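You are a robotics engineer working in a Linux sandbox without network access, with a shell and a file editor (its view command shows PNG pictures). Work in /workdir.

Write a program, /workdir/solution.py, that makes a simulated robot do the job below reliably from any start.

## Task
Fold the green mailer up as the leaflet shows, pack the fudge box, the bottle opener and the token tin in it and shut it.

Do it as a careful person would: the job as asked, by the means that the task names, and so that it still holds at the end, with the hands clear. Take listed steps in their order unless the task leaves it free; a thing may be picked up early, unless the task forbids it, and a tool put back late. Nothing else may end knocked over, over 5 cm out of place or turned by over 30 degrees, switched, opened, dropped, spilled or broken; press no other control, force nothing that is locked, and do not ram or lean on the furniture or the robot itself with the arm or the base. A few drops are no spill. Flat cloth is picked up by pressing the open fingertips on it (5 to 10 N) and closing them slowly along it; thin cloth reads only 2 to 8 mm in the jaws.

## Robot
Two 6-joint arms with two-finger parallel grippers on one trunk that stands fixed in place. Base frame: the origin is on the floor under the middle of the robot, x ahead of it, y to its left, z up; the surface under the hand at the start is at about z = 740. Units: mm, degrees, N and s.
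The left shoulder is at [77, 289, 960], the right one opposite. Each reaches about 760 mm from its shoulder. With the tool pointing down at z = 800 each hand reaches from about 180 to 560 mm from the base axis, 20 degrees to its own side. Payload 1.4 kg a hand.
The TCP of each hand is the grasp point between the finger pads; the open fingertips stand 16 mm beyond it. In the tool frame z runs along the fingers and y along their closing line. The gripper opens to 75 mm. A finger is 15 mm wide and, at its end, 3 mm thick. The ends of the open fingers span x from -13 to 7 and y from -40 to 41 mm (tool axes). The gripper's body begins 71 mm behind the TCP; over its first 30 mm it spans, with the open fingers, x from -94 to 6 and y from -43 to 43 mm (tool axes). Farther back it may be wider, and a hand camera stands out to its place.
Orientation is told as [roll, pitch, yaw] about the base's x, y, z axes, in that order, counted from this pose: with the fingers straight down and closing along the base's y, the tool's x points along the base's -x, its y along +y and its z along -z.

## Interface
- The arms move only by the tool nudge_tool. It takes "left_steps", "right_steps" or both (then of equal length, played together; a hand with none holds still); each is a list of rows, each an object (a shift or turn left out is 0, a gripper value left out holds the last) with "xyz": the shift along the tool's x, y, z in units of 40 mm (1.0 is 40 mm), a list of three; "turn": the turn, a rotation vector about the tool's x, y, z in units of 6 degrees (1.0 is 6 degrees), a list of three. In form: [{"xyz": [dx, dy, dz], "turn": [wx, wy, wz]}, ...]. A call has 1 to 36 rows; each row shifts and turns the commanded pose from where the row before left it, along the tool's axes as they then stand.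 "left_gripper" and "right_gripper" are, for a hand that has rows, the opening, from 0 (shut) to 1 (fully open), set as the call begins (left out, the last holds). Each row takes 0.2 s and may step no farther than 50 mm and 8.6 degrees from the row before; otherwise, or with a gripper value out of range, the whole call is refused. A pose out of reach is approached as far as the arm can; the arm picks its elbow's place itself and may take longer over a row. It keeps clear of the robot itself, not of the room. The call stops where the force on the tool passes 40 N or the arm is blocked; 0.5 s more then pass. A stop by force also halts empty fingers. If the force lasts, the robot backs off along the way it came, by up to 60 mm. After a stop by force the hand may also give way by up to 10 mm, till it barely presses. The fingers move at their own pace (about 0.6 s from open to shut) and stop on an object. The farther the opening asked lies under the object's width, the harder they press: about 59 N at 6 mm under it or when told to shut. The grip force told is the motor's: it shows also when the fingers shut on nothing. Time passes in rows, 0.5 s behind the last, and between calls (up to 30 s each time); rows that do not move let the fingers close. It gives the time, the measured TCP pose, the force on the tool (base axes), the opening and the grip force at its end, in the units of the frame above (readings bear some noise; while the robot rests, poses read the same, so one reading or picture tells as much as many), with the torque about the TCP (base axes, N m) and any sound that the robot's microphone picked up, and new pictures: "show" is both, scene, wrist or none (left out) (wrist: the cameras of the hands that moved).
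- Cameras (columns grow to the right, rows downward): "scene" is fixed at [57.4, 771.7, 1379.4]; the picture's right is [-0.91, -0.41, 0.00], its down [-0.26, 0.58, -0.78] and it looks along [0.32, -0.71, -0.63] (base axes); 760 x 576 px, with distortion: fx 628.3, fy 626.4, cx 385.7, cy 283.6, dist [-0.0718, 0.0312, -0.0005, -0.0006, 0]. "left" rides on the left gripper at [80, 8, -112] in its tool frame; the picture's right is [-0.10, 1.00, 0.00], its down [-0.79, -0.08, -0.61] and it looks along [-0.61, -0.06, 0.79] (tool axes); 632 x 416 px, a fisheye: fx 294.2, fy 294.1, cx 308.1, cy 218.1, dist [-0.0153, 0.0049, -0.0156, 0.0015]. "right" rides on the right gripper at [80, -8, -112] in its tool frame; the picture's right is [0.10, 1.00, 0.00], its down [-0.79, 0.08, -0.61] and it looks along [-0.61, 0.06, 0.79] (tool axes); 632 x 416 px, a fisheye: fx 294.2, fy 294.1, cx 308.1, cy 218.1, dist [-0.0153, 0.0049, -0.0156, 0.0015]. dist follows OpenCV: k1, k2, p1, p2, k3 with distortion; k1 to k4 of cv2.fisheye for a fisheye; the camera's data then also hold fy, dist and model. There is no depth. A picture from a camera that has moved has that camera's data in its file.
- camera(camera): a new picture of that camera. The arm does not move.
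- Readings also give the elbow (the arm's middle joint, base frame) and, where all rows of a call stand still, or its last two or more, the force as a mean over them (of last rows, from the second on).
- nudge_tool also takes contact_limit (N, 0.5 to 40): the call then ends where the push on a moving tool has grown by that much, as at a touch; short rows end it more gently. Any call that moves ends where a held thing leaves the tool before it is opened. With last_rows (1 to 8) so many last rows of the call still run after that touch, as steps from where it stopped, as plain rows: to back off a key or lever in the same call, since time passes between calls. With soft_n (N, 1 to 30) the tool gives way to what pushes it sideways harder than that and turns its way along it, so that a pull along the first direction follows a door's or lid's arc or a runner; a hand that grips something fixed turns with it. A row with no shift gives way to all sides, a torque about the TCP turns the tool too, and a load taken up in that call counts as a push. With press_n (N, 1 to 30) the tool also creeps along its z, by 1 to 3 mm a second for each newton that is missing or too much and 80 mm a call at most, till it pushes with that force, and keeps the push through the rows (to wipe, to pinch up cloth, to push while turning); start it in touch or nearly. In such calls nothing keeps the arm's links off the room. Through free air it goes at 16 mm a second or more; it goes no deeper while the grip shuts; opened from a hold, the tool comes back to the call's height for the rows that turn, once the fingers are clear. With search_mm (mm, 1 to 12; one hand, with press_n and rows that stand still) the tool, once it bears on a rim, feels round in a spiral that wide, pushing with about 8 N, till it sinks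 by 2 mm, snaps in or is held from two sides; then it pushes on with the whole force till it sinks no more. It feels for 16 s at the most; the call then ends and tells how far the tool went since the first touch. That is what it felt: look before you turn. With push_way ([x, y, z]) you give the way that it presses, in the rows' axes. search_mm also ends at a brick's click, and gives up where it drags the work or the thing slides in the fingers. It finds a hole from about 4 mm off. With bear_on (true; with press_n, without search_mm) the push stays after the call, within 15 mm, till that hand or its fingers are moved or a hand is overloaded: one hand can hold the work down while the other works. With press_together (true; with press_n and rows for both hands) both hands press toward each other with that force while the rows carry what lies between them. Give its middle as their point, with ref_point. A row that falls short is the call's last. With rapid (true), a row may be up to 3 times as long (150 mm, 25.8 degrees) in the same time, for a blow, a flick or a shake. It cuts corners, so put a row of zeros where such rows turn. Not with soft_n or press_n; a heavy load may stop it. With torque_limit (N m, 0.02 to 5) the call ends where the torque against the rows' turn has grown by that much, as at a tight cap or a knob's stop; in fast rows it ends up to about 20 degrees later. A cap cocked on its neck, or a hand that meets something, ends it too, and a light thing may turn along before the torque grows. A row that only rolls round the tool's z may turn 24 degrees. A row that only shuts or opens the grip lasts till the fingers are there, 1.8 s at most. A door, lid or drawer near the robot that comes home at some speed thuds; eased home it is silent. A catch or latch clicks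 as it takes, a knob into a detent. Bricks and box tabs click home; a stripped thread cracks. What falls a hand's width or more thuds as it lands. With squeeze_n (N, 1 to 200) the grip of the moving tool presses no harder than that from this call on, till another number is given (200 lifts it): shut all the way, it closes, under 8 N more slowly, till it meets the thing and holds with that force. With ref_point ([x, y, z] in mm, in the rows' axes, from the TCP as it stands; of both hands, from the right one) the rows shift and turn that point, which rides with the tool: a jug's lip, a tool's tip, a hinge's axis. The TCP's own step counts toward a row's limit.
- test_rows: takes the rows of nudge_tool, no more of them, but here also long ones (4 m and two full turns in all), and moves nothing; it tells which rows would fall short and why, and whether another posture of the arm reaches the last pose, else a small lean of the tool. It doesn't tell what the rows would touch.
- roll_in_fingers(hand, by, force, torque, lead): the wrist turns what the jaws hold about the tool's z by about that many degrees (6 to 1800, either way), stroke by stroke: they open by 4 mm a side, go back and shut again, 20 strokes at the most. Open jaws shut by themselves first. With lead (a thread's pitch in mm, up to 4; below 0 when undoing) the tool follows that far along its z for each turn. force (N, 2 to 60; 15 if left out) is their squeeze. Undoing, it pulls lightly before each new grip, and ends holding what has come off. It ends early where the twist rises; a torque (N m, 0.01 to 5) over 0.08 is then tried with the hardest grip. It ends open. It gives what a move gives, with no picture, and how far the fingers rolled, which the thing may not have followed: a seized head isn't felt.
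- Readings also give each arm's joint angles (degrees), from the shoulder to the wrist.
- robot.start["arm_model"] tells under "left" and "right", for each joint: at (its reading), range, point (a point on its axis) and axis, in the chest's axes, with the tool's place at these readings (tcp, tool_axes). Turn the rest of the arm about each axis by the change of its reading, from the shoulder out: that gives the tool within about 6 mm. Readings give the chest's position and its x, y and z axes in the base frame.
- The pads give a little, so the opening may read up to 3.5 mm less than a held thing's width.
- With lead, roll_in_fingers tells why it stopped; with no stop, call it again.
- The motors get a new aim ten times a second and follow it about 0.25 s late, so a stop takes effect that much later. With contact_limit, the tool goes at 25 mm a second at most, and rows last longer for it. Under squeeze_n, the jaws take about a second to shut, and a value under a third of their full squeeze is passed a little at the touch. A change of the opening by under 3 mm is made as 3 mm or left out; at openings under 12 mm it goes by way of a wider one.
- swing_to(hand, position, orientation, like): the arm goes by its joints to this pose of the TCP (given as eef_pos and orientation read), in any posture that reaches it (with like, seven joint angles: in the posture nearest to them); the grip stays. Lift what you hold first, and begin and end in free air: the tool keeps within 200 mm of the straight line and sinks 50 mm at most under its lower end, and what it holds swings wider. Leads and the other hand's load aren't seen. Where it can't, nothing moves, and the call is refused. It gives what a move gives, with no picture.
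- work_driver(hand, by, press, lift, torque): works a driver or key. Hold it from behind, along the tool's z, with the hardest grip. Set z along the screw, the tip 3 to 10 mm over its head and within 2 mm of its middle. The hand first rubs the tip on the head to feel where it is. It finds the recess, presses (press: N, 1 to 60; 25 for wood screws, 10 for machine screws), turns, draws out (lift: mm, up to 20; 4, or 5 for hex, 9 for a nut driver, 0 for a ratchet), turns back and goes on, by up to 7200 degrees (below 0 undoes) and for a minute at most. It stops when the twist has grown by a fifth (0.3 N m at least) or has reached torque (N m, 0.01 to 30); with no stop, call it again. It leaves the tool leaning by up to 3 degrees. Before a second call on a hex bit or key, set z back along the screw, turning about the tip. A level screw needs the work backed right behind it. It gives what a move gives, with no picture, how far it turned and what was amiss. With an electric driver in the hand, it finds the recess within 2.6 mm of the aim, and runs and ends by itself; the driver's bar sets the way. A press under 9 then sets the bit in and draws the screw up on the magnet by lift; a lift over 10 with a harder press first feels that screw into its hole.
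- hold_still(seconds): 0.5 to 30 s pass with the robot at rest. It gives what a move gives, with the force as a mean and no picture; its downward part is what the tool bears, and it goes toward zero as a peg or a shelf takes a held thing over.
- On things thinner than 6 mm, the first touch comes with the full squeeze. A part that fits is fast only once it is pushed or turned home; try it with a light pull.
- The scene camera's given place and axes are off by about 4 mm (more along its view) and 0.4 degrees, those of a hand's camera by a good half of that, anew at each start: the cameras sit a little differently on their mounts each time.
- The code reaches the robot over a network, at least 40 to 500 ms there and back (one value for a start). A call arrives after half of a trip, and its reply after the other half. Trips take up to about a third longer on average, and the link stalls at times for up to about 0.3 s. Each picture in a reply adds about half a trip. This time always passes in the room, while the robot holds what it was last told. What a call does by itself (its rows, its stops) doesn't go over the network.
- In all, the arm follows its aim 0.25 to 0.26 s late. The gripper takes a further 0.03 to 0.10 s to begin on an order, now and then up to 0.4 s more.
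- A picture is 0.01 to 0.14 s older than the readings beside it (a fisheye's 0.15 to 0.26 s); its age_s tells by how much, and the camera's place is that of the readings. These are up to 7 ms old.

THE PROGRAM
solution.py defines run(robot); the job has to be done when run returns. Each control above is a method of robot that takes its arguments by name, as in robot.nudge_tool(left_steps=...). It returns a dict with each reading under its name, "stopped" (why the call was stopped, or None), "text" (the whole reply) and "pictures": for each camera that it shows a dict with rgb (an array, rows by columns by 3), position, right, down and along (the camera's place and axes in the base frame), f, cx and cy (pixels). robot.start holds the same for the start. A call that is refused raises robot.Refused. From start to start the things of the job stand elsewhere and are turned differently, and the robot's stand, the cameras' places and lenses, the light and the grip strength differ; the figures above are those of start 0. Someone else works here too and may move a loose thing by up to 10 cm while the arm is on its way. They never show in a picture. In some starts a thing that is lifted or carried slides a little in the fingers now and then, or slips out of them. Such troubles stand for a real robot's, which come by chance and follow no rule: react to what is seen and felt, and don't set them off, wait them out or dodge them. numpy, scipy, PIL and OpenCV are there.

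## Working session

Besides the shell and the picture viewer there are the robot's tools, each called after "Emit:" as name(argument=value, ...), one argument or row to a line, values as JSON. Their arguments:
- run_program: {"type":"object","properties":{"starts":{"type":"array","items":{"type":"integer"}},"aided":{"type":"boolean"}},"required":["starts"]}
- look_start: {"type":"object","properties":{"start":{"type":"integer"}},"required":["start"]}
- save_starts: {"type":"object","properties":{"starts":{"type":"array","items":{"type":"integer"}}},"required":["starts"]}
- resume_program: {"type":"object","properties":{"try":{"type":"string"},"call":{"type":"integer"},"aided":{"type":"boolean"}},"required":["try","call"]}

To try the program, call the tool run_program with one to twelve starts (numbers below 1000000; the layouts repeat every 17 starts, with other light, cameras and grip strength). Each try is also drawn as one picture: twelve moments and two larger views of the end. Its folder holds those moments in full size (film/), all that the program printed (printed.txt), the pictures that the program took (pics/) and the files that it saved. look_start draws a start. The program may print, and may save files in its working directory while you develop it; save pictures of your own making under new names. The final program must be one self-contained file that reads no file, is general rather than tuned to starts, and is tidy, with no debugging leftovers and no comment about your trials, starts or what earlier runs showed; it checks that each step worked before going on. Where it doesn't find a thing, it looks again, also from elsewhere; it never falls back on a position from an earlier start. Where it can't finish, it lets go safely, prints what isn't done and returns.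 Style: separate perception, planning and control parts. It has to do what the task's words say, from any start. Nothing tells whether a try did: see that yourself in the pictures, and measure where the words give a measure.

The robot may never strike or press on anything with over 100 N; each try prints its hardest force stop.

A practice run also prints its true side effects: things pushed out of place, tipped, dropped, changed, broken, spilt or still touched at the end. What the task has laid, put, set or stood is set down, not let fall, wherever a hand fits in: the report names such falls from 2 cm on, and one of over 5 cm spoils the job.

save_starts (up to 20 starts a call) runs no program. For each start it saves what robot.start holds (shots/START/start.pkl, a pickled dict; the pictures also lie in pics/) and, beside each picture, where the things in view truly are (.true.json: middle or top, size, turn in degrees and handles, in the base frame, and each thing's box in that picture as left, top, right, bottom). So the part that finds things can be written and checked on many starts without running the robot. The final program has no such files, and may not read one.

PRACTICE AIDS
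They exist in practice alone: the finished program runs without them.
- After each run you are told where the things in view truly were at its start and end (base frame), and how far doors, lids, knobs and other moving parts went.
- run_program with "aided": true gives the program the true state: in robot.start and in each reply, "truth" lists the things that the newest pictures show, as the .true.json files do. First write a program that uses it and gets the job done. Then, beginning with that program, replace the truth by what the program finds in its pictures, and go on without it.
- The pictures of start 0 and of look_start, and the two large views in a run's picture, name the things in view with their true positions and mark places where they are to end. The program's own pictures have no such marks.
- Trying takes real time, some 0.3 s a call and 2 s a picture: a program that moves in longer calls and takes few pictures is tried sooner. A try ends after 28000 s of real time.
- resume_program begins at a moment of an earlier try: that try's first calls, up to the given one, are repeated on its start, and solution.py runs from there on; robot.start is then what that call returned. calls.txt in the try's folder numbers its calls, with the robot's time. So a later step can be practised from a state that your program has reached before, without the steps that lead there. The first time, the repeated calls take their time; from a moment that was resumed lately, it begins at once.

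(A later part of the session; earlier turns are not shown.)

```bash
cd /workdir && cat plan.py /tmp/st.py dry.py dryall; cat src/f_plan.py | sed -n 1,124p
```

```text
"""interactive clearance helper"""
import sys,pickle;sys.path.insert(0,'/workdir');sys.path.insert(0,'/tmp')
from lib import *
from hull import hull,ball
np.set_printoptions(precision=0,suppress=True,linewidth=160)
ST=pickle.load(open('/workdir/shots/16/start.pkl','rb'));ARM={1:Arm('right',ST),-1:Arm('left',ST)}
def polydist(o,p):
    a=o[None];b=np.roll(o,-1,0)[None];p=p[:,None];t=np.clip(((p-a)*(b-a)).sum(-1)/((b-a)**2).sum(-1),0,1)
    d=np.linalg.norm(p-a-t[...,None]*(b-a),axis=-1).min(1)
    c=((a[...,1]>p[...,1])!=(b[...,1]>p[...,1]))&(p[...,0]<(b[...,0]-a[...,0])*(p[...,1]-a[...,1])/(b[...,1]-a[...,1]+1e-9)+a[...,0])
    return np.where(c.sum(1)%2,0,d)
def cloud(side,pose,w=0):
    a=ARM[side];q,m=a.joints_for(pose[None]);q=q[0];T=pose@shift(*-TIP)
    C={k:apply(T,v) for k,v in hull(w,-side).items()}
    P,pts,ax=a.chain.links(q);off=T[:3,3]-P[:3,3];j4,el=pts[3]+off,pts[2]+off;wr=apply(T,[-43,0,-166]);out=ax[4]*np.sign(ax[4]@(pts[4]+off-wr))
    for n,c,r in(('j5m',wr+65*out,35),('j5n',j4+50*out,30),('j4',j4,35),('f1',j4+.2*(el-j4),32),('f2',j4+.45*(el-j4),32)): C[n]=ball(c,r,150)
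    marg=np.minimum(q-a.chain.limits[:,0],a.chain.limits[:,1]-q)
    return C,m[0],marg
def clear(side,pose,box,angles,names=('lid','tuck',('wing',1),('wing',-1)),w=0,skip=('tip',)):
    C,m,marg=cloud(side,pose,w);PP=panel_poses(angles);best=(99,'')
    for k,c in C.items():
        if k in skip: continue
        for n in names:
            L=apply(inv(box@PP[n]),c);L=L[np.abs(L[:,2])<best[0]]
            if len(L):
                d=np.hypot(L[:,2]-1.3,polydist(np.array(PANELS[n][3]),L[:,:2])).min()
                if d<best[0]: best=(d,f'{k}-{n if isinstance(n,str) else n[0]}')
        if c[:,2].min()-740<best[0] and k!='finger': best=(c[:,2].min()-740,k+'-table')
        d=np.linalg.norm(np.maximum(0,np.maximum(c-[163,440,855],[-200,-440,815]-c)),axis=-1).min()-22
        if d<best[0]: best=(d,k+'-stand')
    return best[0],best[1],m,marg.min(),marg.argmin()+1
def show(*a,**k):
    r=clear(*a,**k);return f'{r[0]:.0f}:{r[1]} j{r[4]}:{r[3]:.0f}'+(f' MISS{r[2]:.0f}' if r[2]>1 else '')
p0=np.array([[-3,0,5,12],[-25,0,-35,25],[-43,25,-85,30],[-43,-25,-85,30],[-70,0,-85,28],[-43,0,-130,32],[85,8,-118,25],[30,0,-118,20],[-43,0,-166,35]],float)
RAD=np.r_[p0[:,3],35,30,35,36,45,45];NM=['tip','fing','bodyA','bodyB','bodyC','motor','cam','boom','j5','j5m','j5n','j4','fore1','fore2','fore3']
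def sph(side,pose):
    a=ARM[side];q=a.joints_for(pose[None])[0][0]
    P,pts,ax=a.chain.links(q);c=apply(P,p0[:,:3]*[1,-side,1])
    j4,el=pts[3],pts[2];w=c[8];out=ax[4]*np.sign(ax[4]@(pts[4]-w))
    return np.vstack([c,w+65*out,j4+50*out,j4,j4+.2*(el-j4),j4+.45*(el-j4),j4+.7*(el-j4)])
def apart(L,R):
    d=np.linalg.norm(sph(-1,L)[:,None]-sph(1,R),axis=-1)-RAD[:,None]-RAD;i=np.unravel_index(d.argmin(),d.shape)
    return f'{d.min():.0f}:{NM[i[0]]}-{NM[i[1]]}'
import sys,pickle,glob;sys.path.insert(0,'/workdir');sys.path.insert(0,'/tmp')
from lib import *
np.set_printoptions(precision=1,suppress=True,linewidth=170)
def load(run,stage):
    S=pickle.load(open(glob.glob(f'/workdir/runs/{run}*/{stage:02d}_*.pkl')[0],'rb'));A=[]
    for i in range(2):
        a=Arm.__new__(Arm);a.__dict__=S['arms'][i];c=Chain.__new__(Chain);c.__dict__=a.chain;a.chain=c;A.append(a)
    return A,S
"""kinematic stand-in: checks syntax, reach and row limits of solution.py"""
import sys;sys.stderr=sys.stdout
import sys,os,pickle,runpy,numpy as np
D='/tmp/dry'+sys.argv[1];os.makedirs(D,exist_ok=True);os.chdir(D)
G=runpy.run_path('/workdir/solution.py');g=G['run'].__globals__
from scipy.spatial.transform import Rotation
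p0=np.array([[-3,0,5,12],[-25,0,-35,25],[-43,25,-85,30],[-43,-25,-85,30],[-70,0,-85,28],[-43,0,-130,32],[85,8,-118,25],[30,0,-118,20],[-43,0,-166,35]],float)
RAD=np.r_[p0[:,3],35,30,35,36,45,45];NM=['tip','fing','bodyA','bodyB','bodyC','motor','cam','boom','j5','j5m','j5n','j4','fore1','fore2','fore3']
def sph(a,q):
    P,pts,ax=a.chain.links(q);c=g['apply'](P,p0[:,:3]*[1,1 if a.name=='left' else -1,1])
    j4,el=pts[3],pts[2];w=c[8];out=ax[4]*np.sign(ax[4]@(pts[4]-w))
    return np.vstack([c,w+65*out,j4+50*out,j4,j4+.2*(el-j4),j4+.45*(el-j4),j4+.7*(el-j4)])
WARN=[]
sys.path.insert(0,'/workdir');from hull import hull,ball
def polydist(o,p):
    a=o[None];b=np.roll(o,-1,0)[None];p=p[:,None];t=np.clip(((p-a)*(b-a)).sum(-1)/((b-a)**2).sum(-1),0,1)
    d=np.linalg.norm(p-a-t[...,None]*(b-a),axis=-1).min(1)
    c=((a[...,1]>p[...,1])!=(b[...,1]>p[...,1]))&(p[...,0]<(b[...,0]-a[...,0])*(p[...,1]-a[...,1])/(b[...,1]-a[...,1]+1e-9)+a[...,0])
    return np.where(c.sum(1)%2,0,d)
import traceback
def where():
    F=[f for f in traceback.extract_stack() if 'solution' in f.filename][1:];c=lambda f:f.line.replace("self.","").replace("rig.","")
    F=[f for f in F if f.name not in("go_to","move","send","sweep","press","grip","travel","nudge_tool","settle","steer","drive","come_down","lift")]
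    return F[-1].name+':'+c(F[-1])[:48]
class Robot:
    class Refused(Exception): pass
    def __init__(s,n):
        s.start=pickle.load(open(f'/workdir/shots/{n}/start.pkl','rb'));s.r=dict(s.start);s.n=0
        s.a={h:g['Arm'](h,s.start) for h in('left','right')}
    def sync(s,rig):
        for a in rig.arms: s.a[a.name].aim=a.aim;s.a[a.name].q=a.q
    def nudge_tool(s,**k):
        s.n+=1;T={};Q={'left':[],'right':[]}
        for h,a in s.a.items():
            rows=k.get(h+'_steps',[]);assert len(rows)<=36;T[h]=[] if rows else [sph(a,a.q)]
            for row in rows:
                d=np.array(row.get('xyz',[0,0,0]))*40;w=np.array(row.get('turn',[0,0,0]))*6
                assert np.linalg.norm(d)<=50 and np.linalg.norm(w)<=8.6,(d,w)
                a.aim=a.aim@g['frame'](g['rot'](w),d);q=a.chain.solve(a.aim,a.q)[0];f=g['FRICTION_LAG'];a.q=np.clip(a.q,q-f,q+f);T[h].append(sph(a,a.q));Q[h].append(a.q)
            P=a.chain.read_pose(a.q);s.r[h+'_eef_pos']=P[:3,3];s.r[h+'_orientation']=Rotation.from_matrix(P[:3,:3]@g['DOWN']).as_euler('xyz',degrees=True)
            s.r[h+'_joint angles']=np.insert(a.q,2,0)
            if h+'_gripper' in k:
                s.r[h+'_gripper_width']=75*k[h+'_gripper'];f=sys._getframe()
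                while f and f.f_code.co_name!='take_up': f=f.f_back
                if f and k[h+'_gripper']==0: s.r[h+'_gripper_width']=f.f_locals['item'].grip_width
                if 'grip_card' in [x.name for x in traceback.extract_stack()]: s.r[h+'_gripper_width']=2.5
                s.r['heard']='click'
        d=np.linalg.norm(np.array(T['left'])[:,:,None]-np.array(T['right'])[:,None],axis=-1)-RAD[:,None]-RAD
        if d.min()<22: i=np.unravel_index(d.argmin(),d.shape);WARN.append(f"{where()}: {d.min():.0f} {NM[i[1]]}-{NM[i[2]]}")
        for h in T:
            c=np.array(T[h])[...,:3];d=np.linalg.norm(np.maximum(0,np.maximum(c-[163,440,855],[-200,-440,815]-c)),axis=-1)-RAD
            if d.min()<22: WARN.append(f"{where()}: stand {d.min():.0f} {h} {NM[d.min(0).argmin()]}")
            J=g.get('JOB')
            if J and J.table and Q[h]:
                c=np.array(T[h])[...,:3];d=(LAY['table']['far']-c[...,0])*.87+(c[...,2]-740)*.5-RAD;d[np.abs(c[...,1]-50)>300]=99
                if d.min()<15: WARN.append(f"{where()}: leaflet {d.min():.0f} {h} {NM[d.min(0).argmin()]}")
            if J and J.angles['back']>5 and Q[h]:
                a=s.a[h];H=hull(s.r[h+'_gripper_width'],1 if h=='left' else -1);PP=g['panel_poses'](J.angles)
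                err=J.rig.left.errors if h=='left' else J.rig.right.errors
                qs=np.array(Q[h]);qs=np.vstack([qs,(qs[1:]+qs[:-1])/2]);TP=a.chain.true_pose(qs,err);best={}
                C={k:np.einsum('nij,pj->npi',TP[:,:3,:3],v)+TP[:,None,:3,3] for k,v in H.items()}
                off=TP[:,:3,3]-a.chain.read_pose(qs)[:,:3,3];S=np.array([sph(a,q) for q in qs])+off[:,None]
                for i in range(9,14): C[NM[i]]=S[:,i,None]+ball((0,0,0),RAD[i])
                for n in J.__dict__.get('avoid',('lid','tuck',('wing',1),('wing',-1))):
                    for kk,c in C.items():
                        if kk=='tip': continue
                        L=g['apply'](np.linalg.inv(J.box@PP[n]),c.reshape(-1,3));L=L[np.abs(L[:,2])<15]
                        if len(L):
                            d=np.hypot(L[:,2]-1.3,polydist(np.array(g['PANELS'][n][3]),L[:,:2])).min()
                            if d<10 and d<best.get(n,(99,))[0]: best[n]=(d,kk)
                if best: WARN.append(f"{where()}: {h} "+' '.join(f'{n}:{k}={d:.0f}' for n,(d,k) in best.items()))
                z=min((c[...,2].min()-740,k) for k,c in C.items() if k!='tip')
                if z[0]<4: WARN.append(f"{where()}: {h} table {z[1]}={z[0]:.0f}")
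        s.r['t']+=.7+.2*max(len(k.get(h+'_steps',[])) for h in s.a);return dict(s.r)
    def camera(s,camera):
        import cv2
        a=s.a[camera];pic=dict(s.start['pictures'][camera]);v=g['View'](pic);v.pose=a.chain.true_pose(a.q,g['ERROR_MEAN'])@a.mount;J=g['JOB'];ap=g['apply']
        im=np.empty(v.rgb.shape,np.uint8);im[:]=(120,103,90)
        def poly(P,o,z,c):
            p=g['outline_points'](o,8);cv2.fillPoly(im,[np.int32(v.project(ap(P,np.c_[p,np.full(len(p),z)]))[0]*8)],c,cv2.LINE_8,3)
        t=LAY['table'];poly(g['flat_pose'](0,0,0),[(t['near'],t['right']),(t['far'],t['right']),(t['far'],t['left']),(t['near'],t['left'])],0,(150,100,55))
        M=J.box if J.table else g['flat_pose'](*LAY['green mailer'])
        for k,P in g['panel_poses'](J.angles).items(): poly(M@P,g['PANELS'][k][3],2.6,(50,68,42))
        for it in J.items:
            P=g['flat_pose'](*LAY[it.name]) if it.pose is None else it.pose
            for part in it.parts:
                for z in np.linspace(part.bottom,part.top,5): poly(P,part.outlines[0],z,{3:(190,152,99),4:(100,52,26),5:(90,30,22),6:(120,103,90)}[part.colours[0]])
        pic['rgb']=im;s.r['t']+=.5;return dict(s.r,pictures={camera:pic})
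    def swing_to(s,hand,position,orientation):
        s.a[hand].aim=g['frame'](Rotation.from_euler('xyz',orientation,degrees=True).as_matrix()@g['DOWN'],position);return s.nudge_tool(**{hand+'_steps':[{}]})
    def hold_still(s,seconds): s.r['t']+=seconds;return dict(s.r)
    def test_rows(s,**k): return dict(s.r,text='ok')
r=Robot(int(sys.argv[1]) if len(sys.argv)>1 else 16)
LAY=pickle.load(open('/workdir/layouts.pkl','rb'))[int(sys.argv[1])]
g['DRY']=True;g['STIFFNESS']*=1000
g['run'](r);print('dry ok',r.n,'calls',round(r.r['t']),'s')
W={}
for w in dict.fromkeys(WARN): k,v=w.split(': ',1) if w.count(': ')==1 else w.rsplit(': ',1);W.setdefault(k,[]).append(v)
for k,v in W.items(): 'turn_square:move({arm: blend' in k or print(k,'=>',' | '.join(v)[:130])
#!/bin/bash
export OMP_NUM_THREADS=1
printf "%s\n" "$@" | xargs -P2 -I{} sh -c 'python3 dry.py {} > /tmp/d{}.txt 2>&1'
for n in "$@"; do echo "## $n $(grep -E '^(aside|TROUBLE)' /tmp/dry$n/log.txt | sed 's/aside //;s/\.0//g;s/True//;s/False/DRAG/;s/ box//;s/bottle //;s/token //' | tr '\n' ';' | cut -c1-260) turns $(( $(grep -c '^spot \[' /tmp/dry$n/log.txt) / 2 ))"; grep -v "^done" /tmp/d$n.txt | cut -c1-170 | awk -v f=/tmp/seen$$ 'BEGIN{while((getline l<f)>0)s[l]=1} {k=$0; gsub(/[-0-9]+/,"",k); if(!(k in s)||$0~/stand|leaflet|fail|: -?[0-9]+ [a-z0-9]+-/){print; print k>>f}}'; done


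# ======================================================================
# Planning
# ======================================================================

def distances(points, others):
    """From each point to the nearest of the others."""
    return spatial.cKDTree(others).query(points)[0]


def panel_edges(box, angles):
    """Points along the edges of the mailer's panels."""
    poses = panel_poses(angles)
    outlines = [apply(box @ poses[name], np.pad(panel[3], ((0, 0), (0, 1)))) for name, panel in PANELS.items()]
    return np.vstack([np.linspace(o, np.roll(o, 1, 0), 6).reshape(-1, 3) for o in outlines])


class Zone:
    """The convex part of the table that spans some points."""

    def __init__(self, points):
        self.sides = spatial.ConvexHull(points[:, :2]).equations

    def distance(self, points):
        return (points[..., :2] @ self.sides[:, :2].T + self.sides[:, 2]).max(-1)


def sideways_pose(table):
    """Where the long walls are folded: the lid lies to the robot's left."""
    return flat_pose(min(max(table.far - 245, table.near + 105), 425), 0, 0)


def square_pose(table):
    """Where all later steps are done: the front wall faces the robot."""
    return flat_pose(np.clip(table.near + 85, 405, 430), 0, -90)


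def turning_way(box, table, count=25):
    """Poses that lead the flat blank to its sideways pose, clear of the leaflet."""
    shares, target = np.linspace(0, 1, count), sideways_pose(table)
    x, y = np.linspace(box[:2, 3], target[:2, 3], count).T
    yaw = (1 - shares) * (wrap(yaw_of(box) + 45) - 45)
    over = np.array([apply(pose, RIM)[:, 0].max() for pose in flat_pose(x, y, yaw)]) - (table.far - 8)
    return flat_pose(x - np.maximum(0, over - max(0, over[0]) * (1 - shares)), y, yaw)


def work_zone(box, table):
    """What the mailer and the hands will sweep over until the packing."""
    for_hands = [apply(sideways_pose(table), [[-20, 420, 0], [110, 420, 0]]),
                 apply(square_pose(table), [[x, y, 0] for x in (-335, 335) for y in (-75, 100)])]
    return Zone(np.vstack([apply(pose, RIM) for pose in turning_way(box, table)] + for_hands))


def drag_spots(boxes, table):
    """A spot on the flat card for each hand: far apart, on the table and in reach all the way."""
    grid = np.mgrid[-210:211:15, -105:271:15].reshape(2, -1).T
    ring = 14 * np.array([[1, 0], [0, 1], [-1, 0], [0, -1]])
    spots = np.array([[*p, BOARD] for p in grid if on_blank(p + ring).all()])
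    tracks = np.array([apply(box, spots)[:, :2] for box in boxes])
    on_base = (np.abs(spots[:, :2]) < [110, 70]).all(1)
    worth = []
    for side in (1, -1):
        far = np.linalg.norm(tracks - [60, 300 * side], axis=-1).max(0)
        worth.append(-2 * np.maximum(0, far - 500) - 60 * on_base - 1000 * (tracks[..., 0].min(0) < max(table.near + 30, 305)))
    apart = np.minimum((tracks[:, :, None, 1] - tracks[:, None, :, 1]).min(0), 300)
    left, right = np.unravel_index((apart + worth[0][:, None] + worth[1] - 0.01 * np.abs(spots).sum(1)).argmax(), apart.shape)
    return spots[left], spots[right]


def plan_turn(arm, box, target):
    """Fingertip poses that hold the front wall and lead the mailer toward a target, as far as one grip reaches."""
    boxes = blend(box, target, np.linspace(0, 1, 13))
    ways = np.array([boxes @ hand([along, -61, 42], yaw, (lean, -2)) for along in (35, -35) for yaw in (0, 180) for lean in (0, 10, -10)])
    ease = np.minimum.accumulate(np.minimum(arm.ease(ways), arm.ease(shift(0, 0, 85) @ ways)), axis=1)
    best = np.clip(ease, 0, 25).sum(1) + 1000 * (ease > 0).sum(1)
    if best.max() < 2000:
        raise Trouble("the front wall is out of reach")
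    return ways[best.argmax(), ease[best.argmax()] > 0]


def free_spot(item, arm, table, zone, others):
    """The best place for an item: on the open table, outside the zone, handy for the arm, with a clear way to it."""
    home, here = arm.chain.points[0, :2], item.pose[:2, 3]
    spots = np.mgrid[290:541:12, -540:541:12].reshape(2, -1).T.astype(float)
    spots = spots[(spots[:, 1] * home[1] > 0) & (table.room(spots) > item.radius + 10)]
    if not len(spots):
        raise Trouble("there is no free place on the table")
    way = distances(np.linspace(here, spots, 12)[1:], others).min(0)
    worth = (2 * np.minimum(zone.distance(spots) - item.radius, 15)
             + np.minimum(distances(spots, others) - item.radius, 40) + 0.3 * np.minimum(way - item.radius, 5)
             - 0.5 * np.maximum(0, np.linalg.norm(spots - home, axis=1) - 420) - 0.3 * np.maximum(0, 330 - spots[:, 0])
             - 0.02 * np.linalg.norm(spots - here, axis=1))
    return spots[worth.argmax()]


def plan_drag(arm, item, spot, obstacles):
    """Fingertip poses that pull an item toward a spot by its top."""
    start = item.pose[:2, 3]
    end = start + (spot - start) * min(1, 160 / np.linalg.norm(spot - start))
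    track = np.linspace([*start, TABLE_Z + item.height + 3], [*end, TABLE_Z + item.height + 3], 5)
    options = [(turn, more) for turn in (0, -45, 45, -90, 90) for more in (0, 8, -12, -24)]
    ways = np.array([hand(track, arm.bearing(start) + turn, arm.easy_lean(track, more)) for turn, more in options]) @ shift(-5, 0, 0)
    ease = np.minimum(arm.ease(ways, obstacles).min(1), arm.ease(shift(0, 0, 65) @ ways[:, 0], obstacles))
    best = (np.minimum(ease, 8) - np.abs(options) @ [0.01, 0.1]).argmax()
    if ease[best] < -5:
        raise Trouble(f"the {item.name} is out of reach")
    return ways[best]


def plan_carry(arm, item, grips, targets, obstacles, bulk=None):
    """The grip and the target pose that suit the arm best, or None; bulk is the way the hand has to face at the target."""
    picks = item.pose @ grips
    at_pick = np.minimum(arm.ease(picks, obstacles), arm.ease(shift(0, 0, 65) @ picks, obstacles))
    places = targets[:, None] @ grips
    usable = np.broadcast_to(at_pick > 0, places.shape[:2]).copy()
    if bulk is not None:
        usable &= -places[..., :3, 0] @ bulk > 0.99
    if not usable.any():
        return None
    target, grip = np.nonzero(usable)
    ease = np.minimum(np.minimum(at_pick[grip], arm.ease(places[usable], obstacles if bulk is None else None)), 25)
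    best = (ease - 10 * np.linalg.norm(grips[grip, :2, 2], axis=1) - 0.1 * target).argmax()
    return (grips[grip[best]], targets[target[best]]) if ease[best] > 0 else None
```

```bash
cd /workdir && cat src/e_see.py | sed -n 60,244p; cat ev.py
```

```text
def rim_edges(view, camera, reach):
    """Where green gives way to the table near each rim point of the flat blank; camera is in the blank's frame."""
    uv, seen = view.project(RIM, camera)
    tangent = unit(view.project(RIM + np.cross(RIM_NORMALS, UP), camera)[0] - uv)
    normal = tangent[:, ::-1] * [1, -1]
    normal *= np.sign(((view.project(RIM + RIM_NORMALS, camera)[0] - uv) * normal).sum(1))[:, None]
    steps = np.arange(-reach - 4, reach + 4.1, 0.5)
    across = uv[:, None] + steps[:, None] * normal[:, None]
    green = sample(cv2.GaussianBlur(view.rgb[..., 1] - view.rgb[..., 0], (0, 0), 0.7), across)
    colours = sample(view.colours, across, cv2.INTER_NEAREST)
    drop = green[:, 6:-10] - green[:, 10:-6]
    i, k = np.arange(len(RIM)), np.clip(drop.argmax(1), 1, drop.shape[1] - 2)
    a, b, c = drop[i, k - 1], drop[i, k], drop[i, k + 1]
    offset = steps[k + 8] + 0.5 * np.clip(0.5 * (a - c) / (a - 2 * b + c - 1e-6), -1, 1)
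    return uv + offset[:, None] * normal, normal, seen & (colours[i, k + 2] == GREEN) & (colours[i, k + 15] == WOOD)


def fit_camera_to_blank(view, camera):
    """The camera's pose in the flat blank's frame, from a guess of it; None if too little of the rim fits."""
    step = np.zeros(6)
    for reach in (30, 20, 12, 6, 3, 3):
        edges, normal, seen = rim_edges(view, nudged(camera, step), reach)
        if seen.sum() < 30:
            return None

        def misfit(steps):
            return 3 * ((view.project(RIM[seen], nudged(camera, steps))[0] - edges[seen]) * normal[seen]).sum(-1)

        for tolerance in (reach, reach / 2, reach / 2):
            step = improve(misfit, step, 0, np.repeat([30.0, 6], 3), tolerance)
    uv, inside = view.project(RIM + 6 * RIM_NORMALS, nudged(camera, step))
    visible = inside & np.isin(sample(view.colours, uv[None], cv2.INTER_NEAREST)[0], [WOOD, GREEN])
    return nudged(camera, step) if (np.abs(misfit(step)) < 2.5).sum() > max(80, 0.65 * visible.sum()) else None


def sight_blank(view, expected=None):
    """The camera's pose in the flat blank's frame, or None. The blank is searched for if it is not where expected."""
    card = [Part([GREEN], 1, [panel[3] for panel in PANELS.values()], 0, BOARD)]

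    def guesses():
        if expected is not None:
            yield expected
            yield best_match(view, card, expected, 100, 6, np.arange(-12, 13, 4))[1]
        matches = [best_match(view, card, flat_pose(420, 0, 0), (260, 340), 8, yaw + np.arange(0, 30, 6)) for yaw in range(0, 360, 30)]
        yield from (pose for _, pose in sorted(matches, key=lambda match: -match[0])[:6])

    for guess in guesses():
        camera = fit_camera_to_blank(view, inv(guess) @ view.pose)
        if camera is not None and (view.pose @ inv(camera))[2, 2] > 0.98:
            return camera
    return None


CREASES = list(PANELS)[1:]
EDGES = [outline_points(panel[3], 5) for panel in PANELS.values()]
EDGE_PANEL = np.concatenate([[number] * len(points) for number, points in enumerate(EDGES)])
EDGE_POINTS = np.pad(np.vstack(EDGES), ((0, 0), (0, 1)))


def mailer_poses(states):
    """The poses of all panels; a state is x, y, yaw and the crease angles."""
    states = np.moveaxis(states, -1, 0)
    box = flat_pose(*states[:3])
    return np.stack([box @ pose for pose in panel_poses(dict(zip(CREASES, states[3:]))).values()], -3)


class Silhouette:
    """Where green borders on the table in one view."""

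    def __init__(self, view):
        self.view = view
        green = np.uint8(view.colours == GREEN)
        rows, columns = (index[::2] for index in np.nonzero(green > cv2.erode(green, np.ones((3, 3), np.uint8))))
        smooth = cv2.GaussianBlur(view.greenness, (0, 0), 0.7)
        slope = np.stack([cv2.Sobel(smooth, -1, *order)[rows, columns] / 8 for order in ((1, 0), (0, 1))], -1)
        outward = np.clip((smooth[rows, columns] - 0.27) / (np.linalg.norm(slope, axis=1) + 1e-6), -2, 2)
        normals = -unit(slope)
        rim = np.column_stack([columns, rows]) + outward[:, None] * normals
        if len(rim):
            beside = sample(view.colours, rim + np.multiply.outer([-2, 3.5, 6], normals), cv2.INTER_NEAREST)
            clean = (beside.T == [GREEN, WOOD, WOOD]).all(1)
            rim, normals = rim[clean], normals[clean]
        self.rim, self.normals = rim, normals

    def pairs(self, poses):
        """Edge points of the model (panel, point) that should move to a rim pixel, along a direction; and how far."""
        view = self.view
        eye = (inv(poses) @ view.pose[:, 3])[EDGE_PANEL, :3]
        points = EDGE_POINTS + np.outer(eye[:, 2] > 0, BOARD * UP)
        uv, seen = view.project(place_points(poses, EDGE_PANEL, points))
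        covered = np.zeros(view.colours.shape, np.uint8)
        for number in range(len(EDGES)):
            cv2.fillPoly(covered, [np.int32(uv[EDGE_PANEL == number] * 4)], 1, shift=2)
        bare = np.nonzero(sample(covered, self.rim[None] + 2 * self.normals, cv2.INTER_NEAREST)[0] == 0)[0]
        on_table = sample(view.colours, uv[None], cv2.INTER_NEAREST)[0] == WOOD
        astray = np.nonzero(on_table & seen & (np.abs(unit(eye - points)[:, 2]) > 0.12))[0]
        model = np.concatenate([astray, spatial.cKDTree(uv).query(self.rim[bare] + 0.7 * self.normals[bare])[1]])
        rim = np.concatenate([spatial.cKDTree(self.rim).query(uv[astray])[1], bare])
        offset = self.rim[rim] - uv[model]
        way = np.where(np.linalg.norm(offset, axis=1, keepdims=True) > 6, unit(offset), self.normals[rim])
        return EDGE_PANEL[model], points[model], self.rim[rim], way, np.abs((offset * way).sum(1))


def place_points(poses, panels, points):
    poses = poses[..., panels, :3, :]
    return np.einsum("...ij,...j->...i", poses[..., :3], points) + poses[..., 3]


def mismatch(silhouettes, state):
    """How many rim points the mailer misses in this state."""
    misses = np.concatenate([silhouette.pairs(mailer_poses(state))[-1] for silhouette in silhouettes])
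    return np.clip(misses / 4 - 0.25, 0, 1).sum()


def fit_mailer(silhouettes, expected, spread):
    """Fit the folded mailer to silhouettes, from a guess of its state."""
    state = expected
    for tolerance in (12, 12, 8, 8, 5, 3, 2, 1, 1, 0.7, 0.7):
        pairs = [silhouette.pairs(mailer_poses(state)) for silhouette in silhouettes]

        def misfit(states):
            poses = mailer_poses(states)
            return np.concatenate([((s.view.project(place_points(poses, panels, points))[0] - rim) * way).sum(-1)
                                   for s, (panels, points, rim, way, _) in zip(silhouettes, pairs)], -1) / 2

        state = improve(misfit, state, expected, spread, tolerance)
    return state


def measure_mailer(views, box, angles, changes):
    """The mailer's pose and crease angles, or None. changes: the angles that the last step was meant to leave."""
    silhouettes = [s for s in map(Silhouette, views) if len(s.rim) > 20]
    points = sum(len(s.rim) for s in silhouettes)
    before, after = (np.array([*box[:2, 3], yaw_of(box)] + [a[name] for name in CREASES]) for a in (angles, {**angles, **changes}))
    spread = np.array([30, 30, 15] + [30.0 if name in changes else 2.0 for name in CREASES])
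    guesses = [after] + [before + share * (after - before) for share in (0, 0.7, 0.35) if changes]
    guesses += [after + np.pad(step, (0, len(CREASES))) for step in np.vstack([np.diag([60, 60, 25]), -np.diag([60, 60, 25])])]
    least, best = 0.35 * points, None
    for number, guess in enumerate(guesses if silhouettes else []):
        state = fit_mailer(silhouettes, guess, spread)
        missed = mismatch(silhouettes, state)
        if missed < least:
            least, best = missed, state
        if least < 0.05 * points and (number or not changes):
            break
    log("fit", round(least / (points + 1e-9), 3), [len(s.rim) for s in silhouettes])
    if best is None:
        return None
    for crease in range(len(best) - 1, 2, -1):   # what the silhouettes do not show stays as expected
        plain = np.where(np.arange(len(best)) == crease, after, best)
        if mismatch(silhouettes, plain) < least + 2.5 + 0.15 * abs(best - after)[crease]:
            best = plain
    return flat_pose(*best[:3]), dict(zip(CREASES, best[3:]))


def calibrate(arms, blank):
    """Fit the arms' error models to their sightings of the flat blank. Returns the blank's pose."""
    def misfit(guesses):
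        blanks, misses = flat_pose(*guesses[:, -3:].T)[:, None], []
        for arm, errors in zip(arms, np.split(guesses[:, None, :-3], len(arms), -1)):
            if arm.sightings:
                q, cameras = map(np.array, zip(*arm.sightings))
                miss = gap(blanks @ cameras @ inv(arm.mount), arm.chain.true_pose(q, errors))
                misses.append((miss / [.7, .7, .7, .15, .15, .15]).reshape(len(guesses), -1))
        return np.hstack(misses)

    guess = np.concatenate([arm.errors for arm in arms] + [[*blank[:2, 3], yaw_of(blank)]])
    expected = np.concatenate([ERROR_MEAN] * len(arms) + [guess[-3:]])
    spread = np.concatenate([ERROR_SPREAD] * len(arms) + [[100, 100, 30]])
    for tolerance in (30, 6, 3):
        guess = improve(misfit, guess, expected, spread, tolerance)
    for arm, errors in zip(arms, np.split(guess[:-3], len(arms))):
        arm.errors = errors
    log("misfit", np.sort(np.abs(misfit(guess[None])[0]))[-3:])
    return flat_pose(*guess[-3:])


def fit_mount(view, nominal, tips):
    """The camera's place on the hand, from the pixels at which it sees the fingertips."""
    def misfit(steps):
        return (view.project(FINGER_CORNERS, frame(origin=steps) @ nominal)[0] - tips).reshape(len(steps), -1) / 0.6

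    return frame(origin=improve(misfit, np.zeros(3), 0, np.full(3, 2.0), 100)) @ nominal
"""re-run measure_mailer on recorded views: ev.py RUNGLOB [stage prefix...]"""
import sys;sys.path.insert(0,'/workdir');from tl import *
import lib
def short(k): return k if isinstance(k,str) else 'LxR'[k[1]+1]+''.join(w[0] for w in k[0].split())
msg=[];lib.log=lambda *a:msg.append(a)
for d in sorted(glob.glob('/workdir/runs/'+sys.argv[1]+'*')):
    V,M=records(d);print('#',d[-12:])
    for m in M:
        if len(sys.argv)>2 and m['stage'][:2] not in sys.argv[2:]: continue
        vs=[view(V[n]) for n in m['views']];t0=time.time();msg.clear();r=measure_mailer(vs,m['box'],m['angles'],m['changes'])
        if r is None: print(m['stage'],'NONE');continue
        A=m['A'];print(m['stage'][:14],msg[0][1],gap(r[0],m['M'])[[0,1,5]] if m['M'] is not None else '',' '.join(f"{short(k)}:{r[1][k]:.0f}/{A[k]:.0f}" if k in A else f"{short(k)}:{r[1][k]:.0f}/?" for k in CREASES if (k in A and abs(r[1][k]-A[k])>2.5) or (k not in A and k in m['changes'])),f"{time.time()-t0:.1f}s",[x[1:] for x in msg[1:]] or "")
```

```bash
cd /workdir && ./sg 050_start76 11 99 "M,lid,tuck flap,L lid wing,R lid wing,back,front" | grep -v steer | sed -E 's/ w 0 F/ F/' | cut -c1-190; tail -30 runs/050_start76/printed.txt | cut -c1-200
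```

```text
== 11 pack the fudge box 710.0
approach fudge box 0.79 [-0.5 2.2 0 0 0 0]
   item err fudge box [3.9 1.9 -179.5] z 748 tilt 0
722.1 at item [-9.6 0.1 6.3] lag [1.6 -0.2 -0.8] w 75 F [2 5] M=[420 2 741 -92 0] back=89 front=89.2 lid=-3.6 tuck=18.4
725.4 gripped [-9.2 0.7 6] lag [1.2 -0.7 -0.5] w 47.8 F [4 5] 
in hand 0.28 [5 -1 0 0 0 -2]
731.8 SEEN [415.6 7] -92 
   ERR [1.5 0.3 -0.5] {'Rfe': [85 90] 'Ro': [93 90]}
735.7 above [-33.4 -3.1 91.3] lag [-2.6 3.4 2.1] w 47.8 F [7 4] Lbe=89.5 Lfe=89.5
745.4 in [-37.6 14.5 33.1] lag [1.6 1.4 2.4] w 47.8 F [4 3] M=[420 2 742 -92 0]
747.2 down [-33.1 19.6 14.7] lag [-2.9 1.9 -1.6] w 47.8 F [7 3] M=[420 2 741 -92 0] lid=-3.7
in box 0.78 [-23 19 2.6] 0.0
   item err fudge box [0.3 -0.8 -179.4] z 751 tilt 0
758.6 SEEN [415.3 6.8] -91.9 
   ERR [1.2 0.2 -0.5] {'Rfe': [85 90] 'Ro': [93 90]}
== 12 pack the bottle opener 758.6
approach bottle opener 0.73 [1.4 0.4 0 0 0 2]
   item err bottle opener [-2.6 1.5 -0.5] z 748 tilt 0
769.9 at item [-4.7 1.9 10.2] lag [-4.3 -1.9 -4.7] w 53.7 F [6 2] lid=-4
773.2 gripped [-6.2 2.1 7.7] lag [-2.8 -2.1 -2.2] w 23.5 F [6 4] 
in hand 0.46 [-2 -2 0 -0 0 -2]
779.2 SEEN [414 6.6] -91.4 
   ERR [-0.1 -0 0.1] {'Rfe': [85 90] 'Rbe': [84 90] 'Ro': [93 90]}
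783.4 above [-16.9 -27.8 90.7] lag [4 4 -0.6] w 23.3 F [5 9] lid=-4.0
790.7 in [-13.9 -23.5 30.6] lag [0.9 -0.2 -0.4] w 23.3 F [5 5] 
792.5 down [-12.2 -23.2 10.1] lag [-0.8 -0.6 -3] w 23.3 F [4 2] 
in box 0.45 [-20 -24 2.6] -176.0
   item err bottle opener [1.1 -0.8 1.5] z 751 tilt 0
805.5 SEEN [412.8 7.3] -90.6 
   ERR [-0.3 -0.4 -0.2] {'Rfe': [85 90]}
== 13 pack the token tin 805.5
approach token tin 0.89 [-2 1 0 0 0 0]
   item err token tin [0 1.1 124.5] z 748 tilt 0
818.3 at item [-2.2 -2.8 3.9] lag [0.7 0.2 1.6] w 75 F [2 2] M=[419 3 741 -91 0] back=89.1 front=88.8 lid=-3.5
821.8 gripped [-3.5 -2.2 2.4] lag [2 -0.4 3.1] w 51.9 F [2 4] 
in hand 0.68 [1 2 0 -0 -0 -0]
825.8 SEEN [413.8 6.6] -90.6 
   ERR [0.7 -1.1 -0.1] {'Rfe': [85 90] 'Rbe': [84 90]}
829.3 above [57.9 -2.6 95.3] lag [0.3 -0.4 -1.2] w 51.9 F [1 6] 
836.5 in [59.6 12.7 36.1] lag [-1.4 0.8 0.4] w 51.9 F [1 6] 
838.3 down [58.7 18.3 14.6] lag [-0.5 1.3 -0.4] w 51.9 F [1 6] 
in box 0.62 [55 17.5 2.6] 120.0
   item err token tin [-0.9 0.3 124.8] z 751 tilt 0
849.9 SEEN [413.2 7.3] -90.8 
   ERR [0.1 -0.4 -0.3] {'Rfe': [85 90]}
== 14 crease the lid 849.9
859.3 creasing [27.2 85.6 221.1] lag [-2.2 -1.5 1.4] F [0 8] 
861.2 creasing [25.7 30.5 209.6] lag [-0.7 -3.8 3.1] F [1 7] back=89.9 lid=8.4 tuck=19.1
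863 creasing [23.5 0.1 169] lag [1.5 -3.2 -3.5] F [0 7] back=91.2 front=89.3 lid=28.5 tuck=20.2
864.6 creasing [23.7 -3.9 132] lag [1.3 -13.8 -4.6] F [1 7] Lw=-3.6 M=[409 1 741 -95 0] Rw=-3.7 lid=38.3
866.3 creasing [20.8 -6.9 111.6] lag [4.2 -18.2 -12.3] F [1 5] Rw=-9 front=89.4 lid=50.4
867.7 creasing [19.4 -12.7 82] lag [5.6 -16.8 -7.7] F [0 8] Rw=-22.7 back=91.1 lid=75.1
873.5 held Rw=-22.8 back=91.2 lid=77.1
881.6 SEEN [393.6 6.4] -96.6 lid:45 tuck:20 Lw:-11 Rw:-11
   ERR [0.5 -0.1 -0.1] {'Lt': [81 91] 'Li': [98 88] 'Rt': [81 90] 'Ri': [98 89]}
== 15 fold the wings 881.6
892.1 wing [124.4 6.7 111.9] lag [-2.4 0.9 1.3] w 70 F [5 4] Lw=-9.6 M=[399 2 741 -97 0] Rw=-10.2
892.1 wing [125.5 9.4 109.7] lag [-3.5 -1.7 3.4] w 70.6 F [5 4] 
895.6 wing [125.3 15.8 119.5] lag [-3.3 -0.8 0.5] w 2 F [6 5] M=[435 -3 741 -90 0]
895.6 wing [123.5 15.9 115.1] lag [-1.5 -0.9 4.9] w 2 F [6 5] 
897.9 wing [124.3 49.7 132.8] lag [-2.3 -4.5 1.7] w 2 F [6 7] M=[438 -5 744 -90 3] lid=16.7
897.9 wing [124.2 50.3 128.7] lag [-2.2 -5.1 5.8] w 2 F [6 7] 
900.7 wing [115.9 23.6 126.3] lag [-6.4 -4.6 2.5] w 2.2 F [8 3] Lw=54.5 M=[434 3 745 -94 3] Rw=42.8
900.7 wing [105.7 16 126.6] lag [3.8 3 2.3] w 2.4 F [8 3] 
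903.6 wing [85.4 10.8 124.9] lag [-1.4 0.3 2.3] w 2 F [6 7] Lw=92.5 M=[440 -4 742 -89 0] Rw=95.8 lid=12.3
903.6 wing [82 14.6 121.2] lag [2 -3.5 6] w 2 F [6 7] 
905.2 wing [84.1 -3.4 113.8] lag [-0.2 2.5 1.8] w 2 F [4 4] Lw=92.8 M=[436 -4 742 -90 0] Rw=95.7 lid=22.6
905.2 wing [82.6 0.3 110.7] lag [1.4 -1.2 4.9] w 2 F [4 4] 
907.4 wing [85 -15.2 92.4] lag [0.8 1.3 1.8] w 2 F [6 1] Lw=91.5 M=[435 -4 742 -90 0] Rw=91.7
907.4 wing [85.5 -14.2 90] lag [0.3 0.3 4.2] w 2 F [6 1] 
910 let go [84.7 -47 104.8] lag [0.4 -1.7 -1.9] w 16.2 F [6 5] Lw=86.9 M=[435 -4 741 -90 0] Rw=87.1 tuck=-1.9
910 let go [85.5 -45.3 106.2] lag [-0.4 -2.6 -0.4] w 16 F [6 5] 
915.7 SEEN [430.5 1] -90.2 lid:36 tuck:4 Lw:87 Rw:92
   ERR [1.3 0.2 -0.7] {'tuck': [4 -2] 'Rfe': [85 90] 'Rw': [92 87]}
== 16 tuck the lid in 915.7
927.9 lid down [-2.7 -53.1 165.6] lag [2.7 -5.3 1.4] F [7 10] Lw=88 M=[433 -4 741 -91 0] Rw=88 back=90 lid=48.5 tuck=3.6
930.6 SEEN [426.2 3.9] -91.3 lid:46 tuck:1
   ERR [-1 3.1 -0.9] {'Rbe': [84 90] 'Rw': [92 88]}
937.8 at edge [8.4 -79 172.3] lag [-0.5 1.7 -1] F [10 9] back=90.1 lid=48.6 tuck=3.7
953.9 held Lw=88 M=[444 -2 741 -93 0] Rw=88 back=90.7 lid=48.8 tuck=95.6
956.5 released [11.5 -114.7 127.9] lag [-3.2 -2.9 0.1] F [6 5] M=[443 -2 741 -93 0] lid=48.5 tuck=53.7
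960.8 SEEN [438.1 7.1] -92.3 lid:46 tuck:54
   ERR [1 4.2 0.1] {'Rbe': [84 90] 'Rw': [92 88]}
   override pose
968 at face [-3.2 -44.7 157.4] lag [0.7 0.2 -1.4] w 47.6 F [2 7] lid=48.1
993.4 SEEN [438.8 3.5] -93.1 lid:91 tuck:89
   ERR [0.7 -0.4 -0.6] {'Rfe': [85 90] 'Rbe': [84 90]}
== 17 shut the lid 993.4
== 99 end 993.4
done 993
```

```bash
cd /workdir && ./sg 050_start61 14 99 "M,lid,tuck flap,L lid wing,R lid wing,back,front,R outer" | grep -v steer | sed -E 's/ w 0 F/ F/' | cut -c1-190 | head -30; for s in 56 61 62 76; do echo "### $s"; grep -nE "TXT|TROUBLE" runs/050_start$s/log.txt | grep -v heard | cut -c1-170 | head -12; done
```

```text
== 14 crease the lid 1043.0
1051.2 creasing [27.5 84.2 217.6] lag [-2.5 -0.1 4.8] F [1 7] Rbe=85.7 Ro=48.3 back=89 lid=-8.3 tuck=12.8
1052.9 creasing [27.3 32.3 208.8] lag [-2.3 -5.6 4] F [1 7] Rbe=87.7 back=91.2 lid=6.8 tuck=13.7
1054.6 creasing [26.5 4.6 161.5] lag [-1.5 -7.6 4.1] F [2 7] M=[396 -7 742 -100 0] Rbe=87.4 Ro=47.9 back=91 lid=10.6 tuck=12.4
1056.2 creasing [34.4 -21 116.5] lag [-9.4 3.3 10.9] F [0 7] M=[366 4 741 -110 0] Rbe=87.6 Ro=47.8 back=91.2 lid=8.8 tuck=12.1
1057.7 creasing [33.6 -28.2 102.7] lag [-8.6 3.1 -3.5] F [1 7] M=[361 13 741 -112 0] Rbe=86.7 Rfe=84.7 Ro=47.6 back=90.2 lid=14.4
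1059 creasing [30.4 -32.4 99.7] lag [-5.4 2.9 -25.4] F [1 25] Rbe=86 Ro=47.5 back=89.4 front=88.1 lid=18.1
1064.7 held M=[361 14 741 -112 0] Rbe=85.9 Ro=47.4 lid=18.5
1072.5 SEEN [353.8 20.1] -114.4 front:89 lid:3 tuck:13 Lw:1 Rw:-1
   ERR [0.9 -1.5 -0] {}
TROUBLE the fingers missed the card
1089 SEEN [406.1 105.2] -129.3 front:89 back:95 lid:16 tuck:19 Ro:59
   ERR [-7.5 -10 1.1] {'back': [95 89] 'lid': [16 34] 'tuck': [19 -13] 'Li': [87 90]}
   override pose
TROUBLE the front wall is out of reach
1092.4 SEEN [412.8 114.5] -129.6 front:88 back:89 Ro:46
   ERR [-0.7 -0.7 0.8] {'Li': [87 90]}
TROUBLE the front wall is out of reach
1095.1 SEEN [412.9 114.5] -129.6 front:88
   ERR [-0.6 -0.7 0.8] {'Li': [87 90]}
TROUBLE the front wall is out of reach
1097.7 SEEN [413.2 114.7] -129.6 front:88
   ERR [-0.4 -0.5 0.8] {'Li': [87 90]}
TROUBLE the front wall is out of reach
1100.1 SEEN [412.9 114.9] -129.6 front:88
   ERR [-0.6 -0.3 0.8] {'Li': [87 90]}
FAILED 14 crease the lid it did not work to turn the mailer
### 56
293:TROUBLE stopped in row 2 (right hand): the force on the tool passed its limit at 40 N (the readings are from after the stop); the commanded pose is now the measured o
### 61
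346:TROUBLE stopped in row 2 (right hand): the force on the tool passed its limit at 40 N (the readings are from after the stop); the commanded pose is now the measured o
380:TROUBLE stopped in row 2 (left hand): the force on the tool passed its limit at 40 N (the readings are from after the stop); the commanded pose is now the measured on
474:TROUBLE the fingers missed the card
479:TROUBLE the front wall is out of reach
483:TROUBLE the front wall is out of reach
487:TROUBLE the front wall is out of reach
491:TROUBLE the front wall is out of reach
### 62
240:TROUBLE stopped in row 8 (right hand): the force on the tool passed its limit at 40 N (the readings are from after the stop); the commanded pose is now the measured o
387:TROUBLE stopped in row 1 (right hand): the force on the tool passed its limit at 40 N (the readings are from after the stop); the commanded pose is now the measured o
### 76
227:TROUBLE stopped in row 8 (left hand): the force on the tool passed its limit at 40 N (the readings are from after the stop); the commanded pose is now the measured on
307:  TXT 682.9 the left forearm leant on something, up to 7 N
309:  TXT 685.3 the left forearm leant on something, up to 8 N
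317:TROUBLE stopped in row 2 (left hand): the force on the tool passed its limit at 40 N (the readings are from after the stop); the commanded pose is now the measured on
```

```bash
cd /workdir && sed -n 222,232p runs/050_start76/log.txt | cut -c1-200; sed -n 236,243p runs/050_start62/log.txt | cut -c1-200; head -3 runs/050_start76/calls.txt | cut -c1-200; grep -n "stop" runs/050_start76/calls.txt | cut -c1-200;  grep -n "stop" runs/050_start62/calls.txt | cut -c1-200
```

```text
fit 0.03 [419, 430]
472.2 SEEN [407.5, 0.9] -90.2 front:85 back:83 Lfe:80 Lbe:80 cpu 0.4
   ERR [-0.6, -0.7, 0.2] {'Lbe': [80, 77]}
== 08 fold the right ears 472.2
STOP stopped in row 8 (left hand): the force on the tool passed its limit at 40 N (the readings are from after the stop); the commanded pose is now the measured one []
TROUBLE stopped in row 8 (left hand): the force on the tool passed its limit at 40 N (the readings are from after the stop); the commanded pose is now the measured one
fit 0.04 [436, 418]
500.7 SEEN [408.0, 4.3] -91.1 front:85 back:84 Rfe:-36 Rbe:-42 cpu 0.4
   ERR [0.8, 1.7, 0.3] {'Lbe': [80, 77]}
514.6 behind [114.3, 99.4, 5.5] lag [-3.6, 4.9, 9.3] w 0.0 F [25, 9] L back ear=76.8 L front ear=81.0 M=[413.0, -2.0, 741.0, -92.0, 0] R back ear=-28.1 back=89.1 front=84.1
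516.1 steer [-0.2  0.2  0.8] [121.4, 80.7, 8.6] lag [-1.5, 1.7, 6.9] w 0.0 F [25, 8] L back ear=76.8 L front ear=81.0 M=[413.0, -2.0, 741.0, -92.0, 0] R back ear=-7.1 back=91.7 front=84.1
463.5 SEEN [403.6, 0.5] -90.2 front:88 cpu 0.5
   ERR [0.6, -0.0, -0.3] {}
== 07 fold the left ears 463.5
STOP stopped in row 8 (right hand): the force on the tool passed its limit at 40 N (the readings are from after the stop); the commanded pose is now the measured one []
TROUBLE stopped in row 8 (right hand): the force on the tool passed its limit at 40 N (the readings are from after the stop); the commanded pose is now the measured one
fit 0.04 [560, 545]
487.8 SEEN [405.2, 1.5] -89.8 front:85 back:88 Lfe:-33 Lbe:-32 cpu 0.4
   ERR [1.2, 0.0, 0.1] {}
1 2.8 s nudge_tool
2 3.1 s camera
3 4.0 s camera
```

```bash
cd /workdir && awk '$2>471 && $2<516' runs/050_start76/calls.txt | tr '\n' ';' | cut -c1-900; echo; awk '$2>463 && $2<503' runs/050_start62/calls.txt | tr '\n' ';' | cut -c1-900; ls runs/050_start76 | head -40; ls runs/050_start76/film
```

```text
248 472.2 s nudge_tool;249 472.5 s camera;250 473.1 s camera;251 476.7 s nudge_tool;252 478.7 s nudge_tool;253 480.5 s nudge_tool;254 482.0 s nudge_tool;255 484.1 s nudge_tool;256 486.8 s nudge_tool;257 487.8 s swing_to;258 488.8 s swing_to;259 491.4 s nudge_tool;260 493.2 s nudge_tool;261 495.9 s nudge_tool;262 497.5 s nudge_tool;263 500.7 s nudge_tool;264 501.0 s camera;265 501.5 s camera;266 504.9 s nudge_tool;267 507.0 s nudge_tool;268 508.8 s nudge_tool;269 510.2 s nudge_tool;270 512.2 s nudge_tool;271 514.6 s nudge_tool;

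285 463.5 s nudge_tool;286 463.5 s camera;287 463.7 s camera;288 466.8 s nudge_tool;289 468.6 s nudge_tool;290 470.1 s nudge_tool;291 471.3 s nudge_tool;292 473.0 s nudge_tool;293 475.5 s nudge_tool;294 476.2 s swing_to;295 477.0 s swing_to;296 479.4 s nudge_tool;297 480.9 s nudge_tool;298 483.3 s nudge_tool;299 484.8 s nudge_tool;300 487.8 s nudge_tool;301 487.9 s camera;302 488.0 s camera;303 491.1 s nudge_tool;304 492.9 s nudge_tool;305 494.4 s nudge_tool;306 495.6 s nudge_tool;307 497.3 s nudge_tool;308 499.5 s nudge_tool;309 500.7 s nudge_tool;310 501.8 s nudge_tool;
00_clear_the_space.pkl
01_turn_the_blank.pkl
02_loosen_the_front_wall.pkl
03_loosen_the_tuck.pkl
04_raise_the_back_wall.pkl
05_raise_the_front_wall.pkl
06_turn_the_mailer.pkl
07_fold_the_left_ears.pkl
08_fold_the_right_ears.pkl
09_roll_the_right_side.pkl
10_roll_the_left_side.pkl
11_pack_the_fudge_box.pkl
12_pack_the_bottle_opener.pkl
13_pack_the_token_tin.pkl
14_crease_the_lid.pkl
15_fold_the_wings.pkl
16_tuck_the_lid_in.pkl
17_shut_the_lid.pkl
99_end.pkl
calls.txt
film
film.png
log.txt
pics
printed.txt
solution.py
views.pkl
00_0s.png
01_38s.png
02_81s.png
03_122s.png
04_171s.png
05_240s.png
06_338s.png
07_472s.png
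08_648s.png
09_759s.png
10_890s.png
11_995s.png
```

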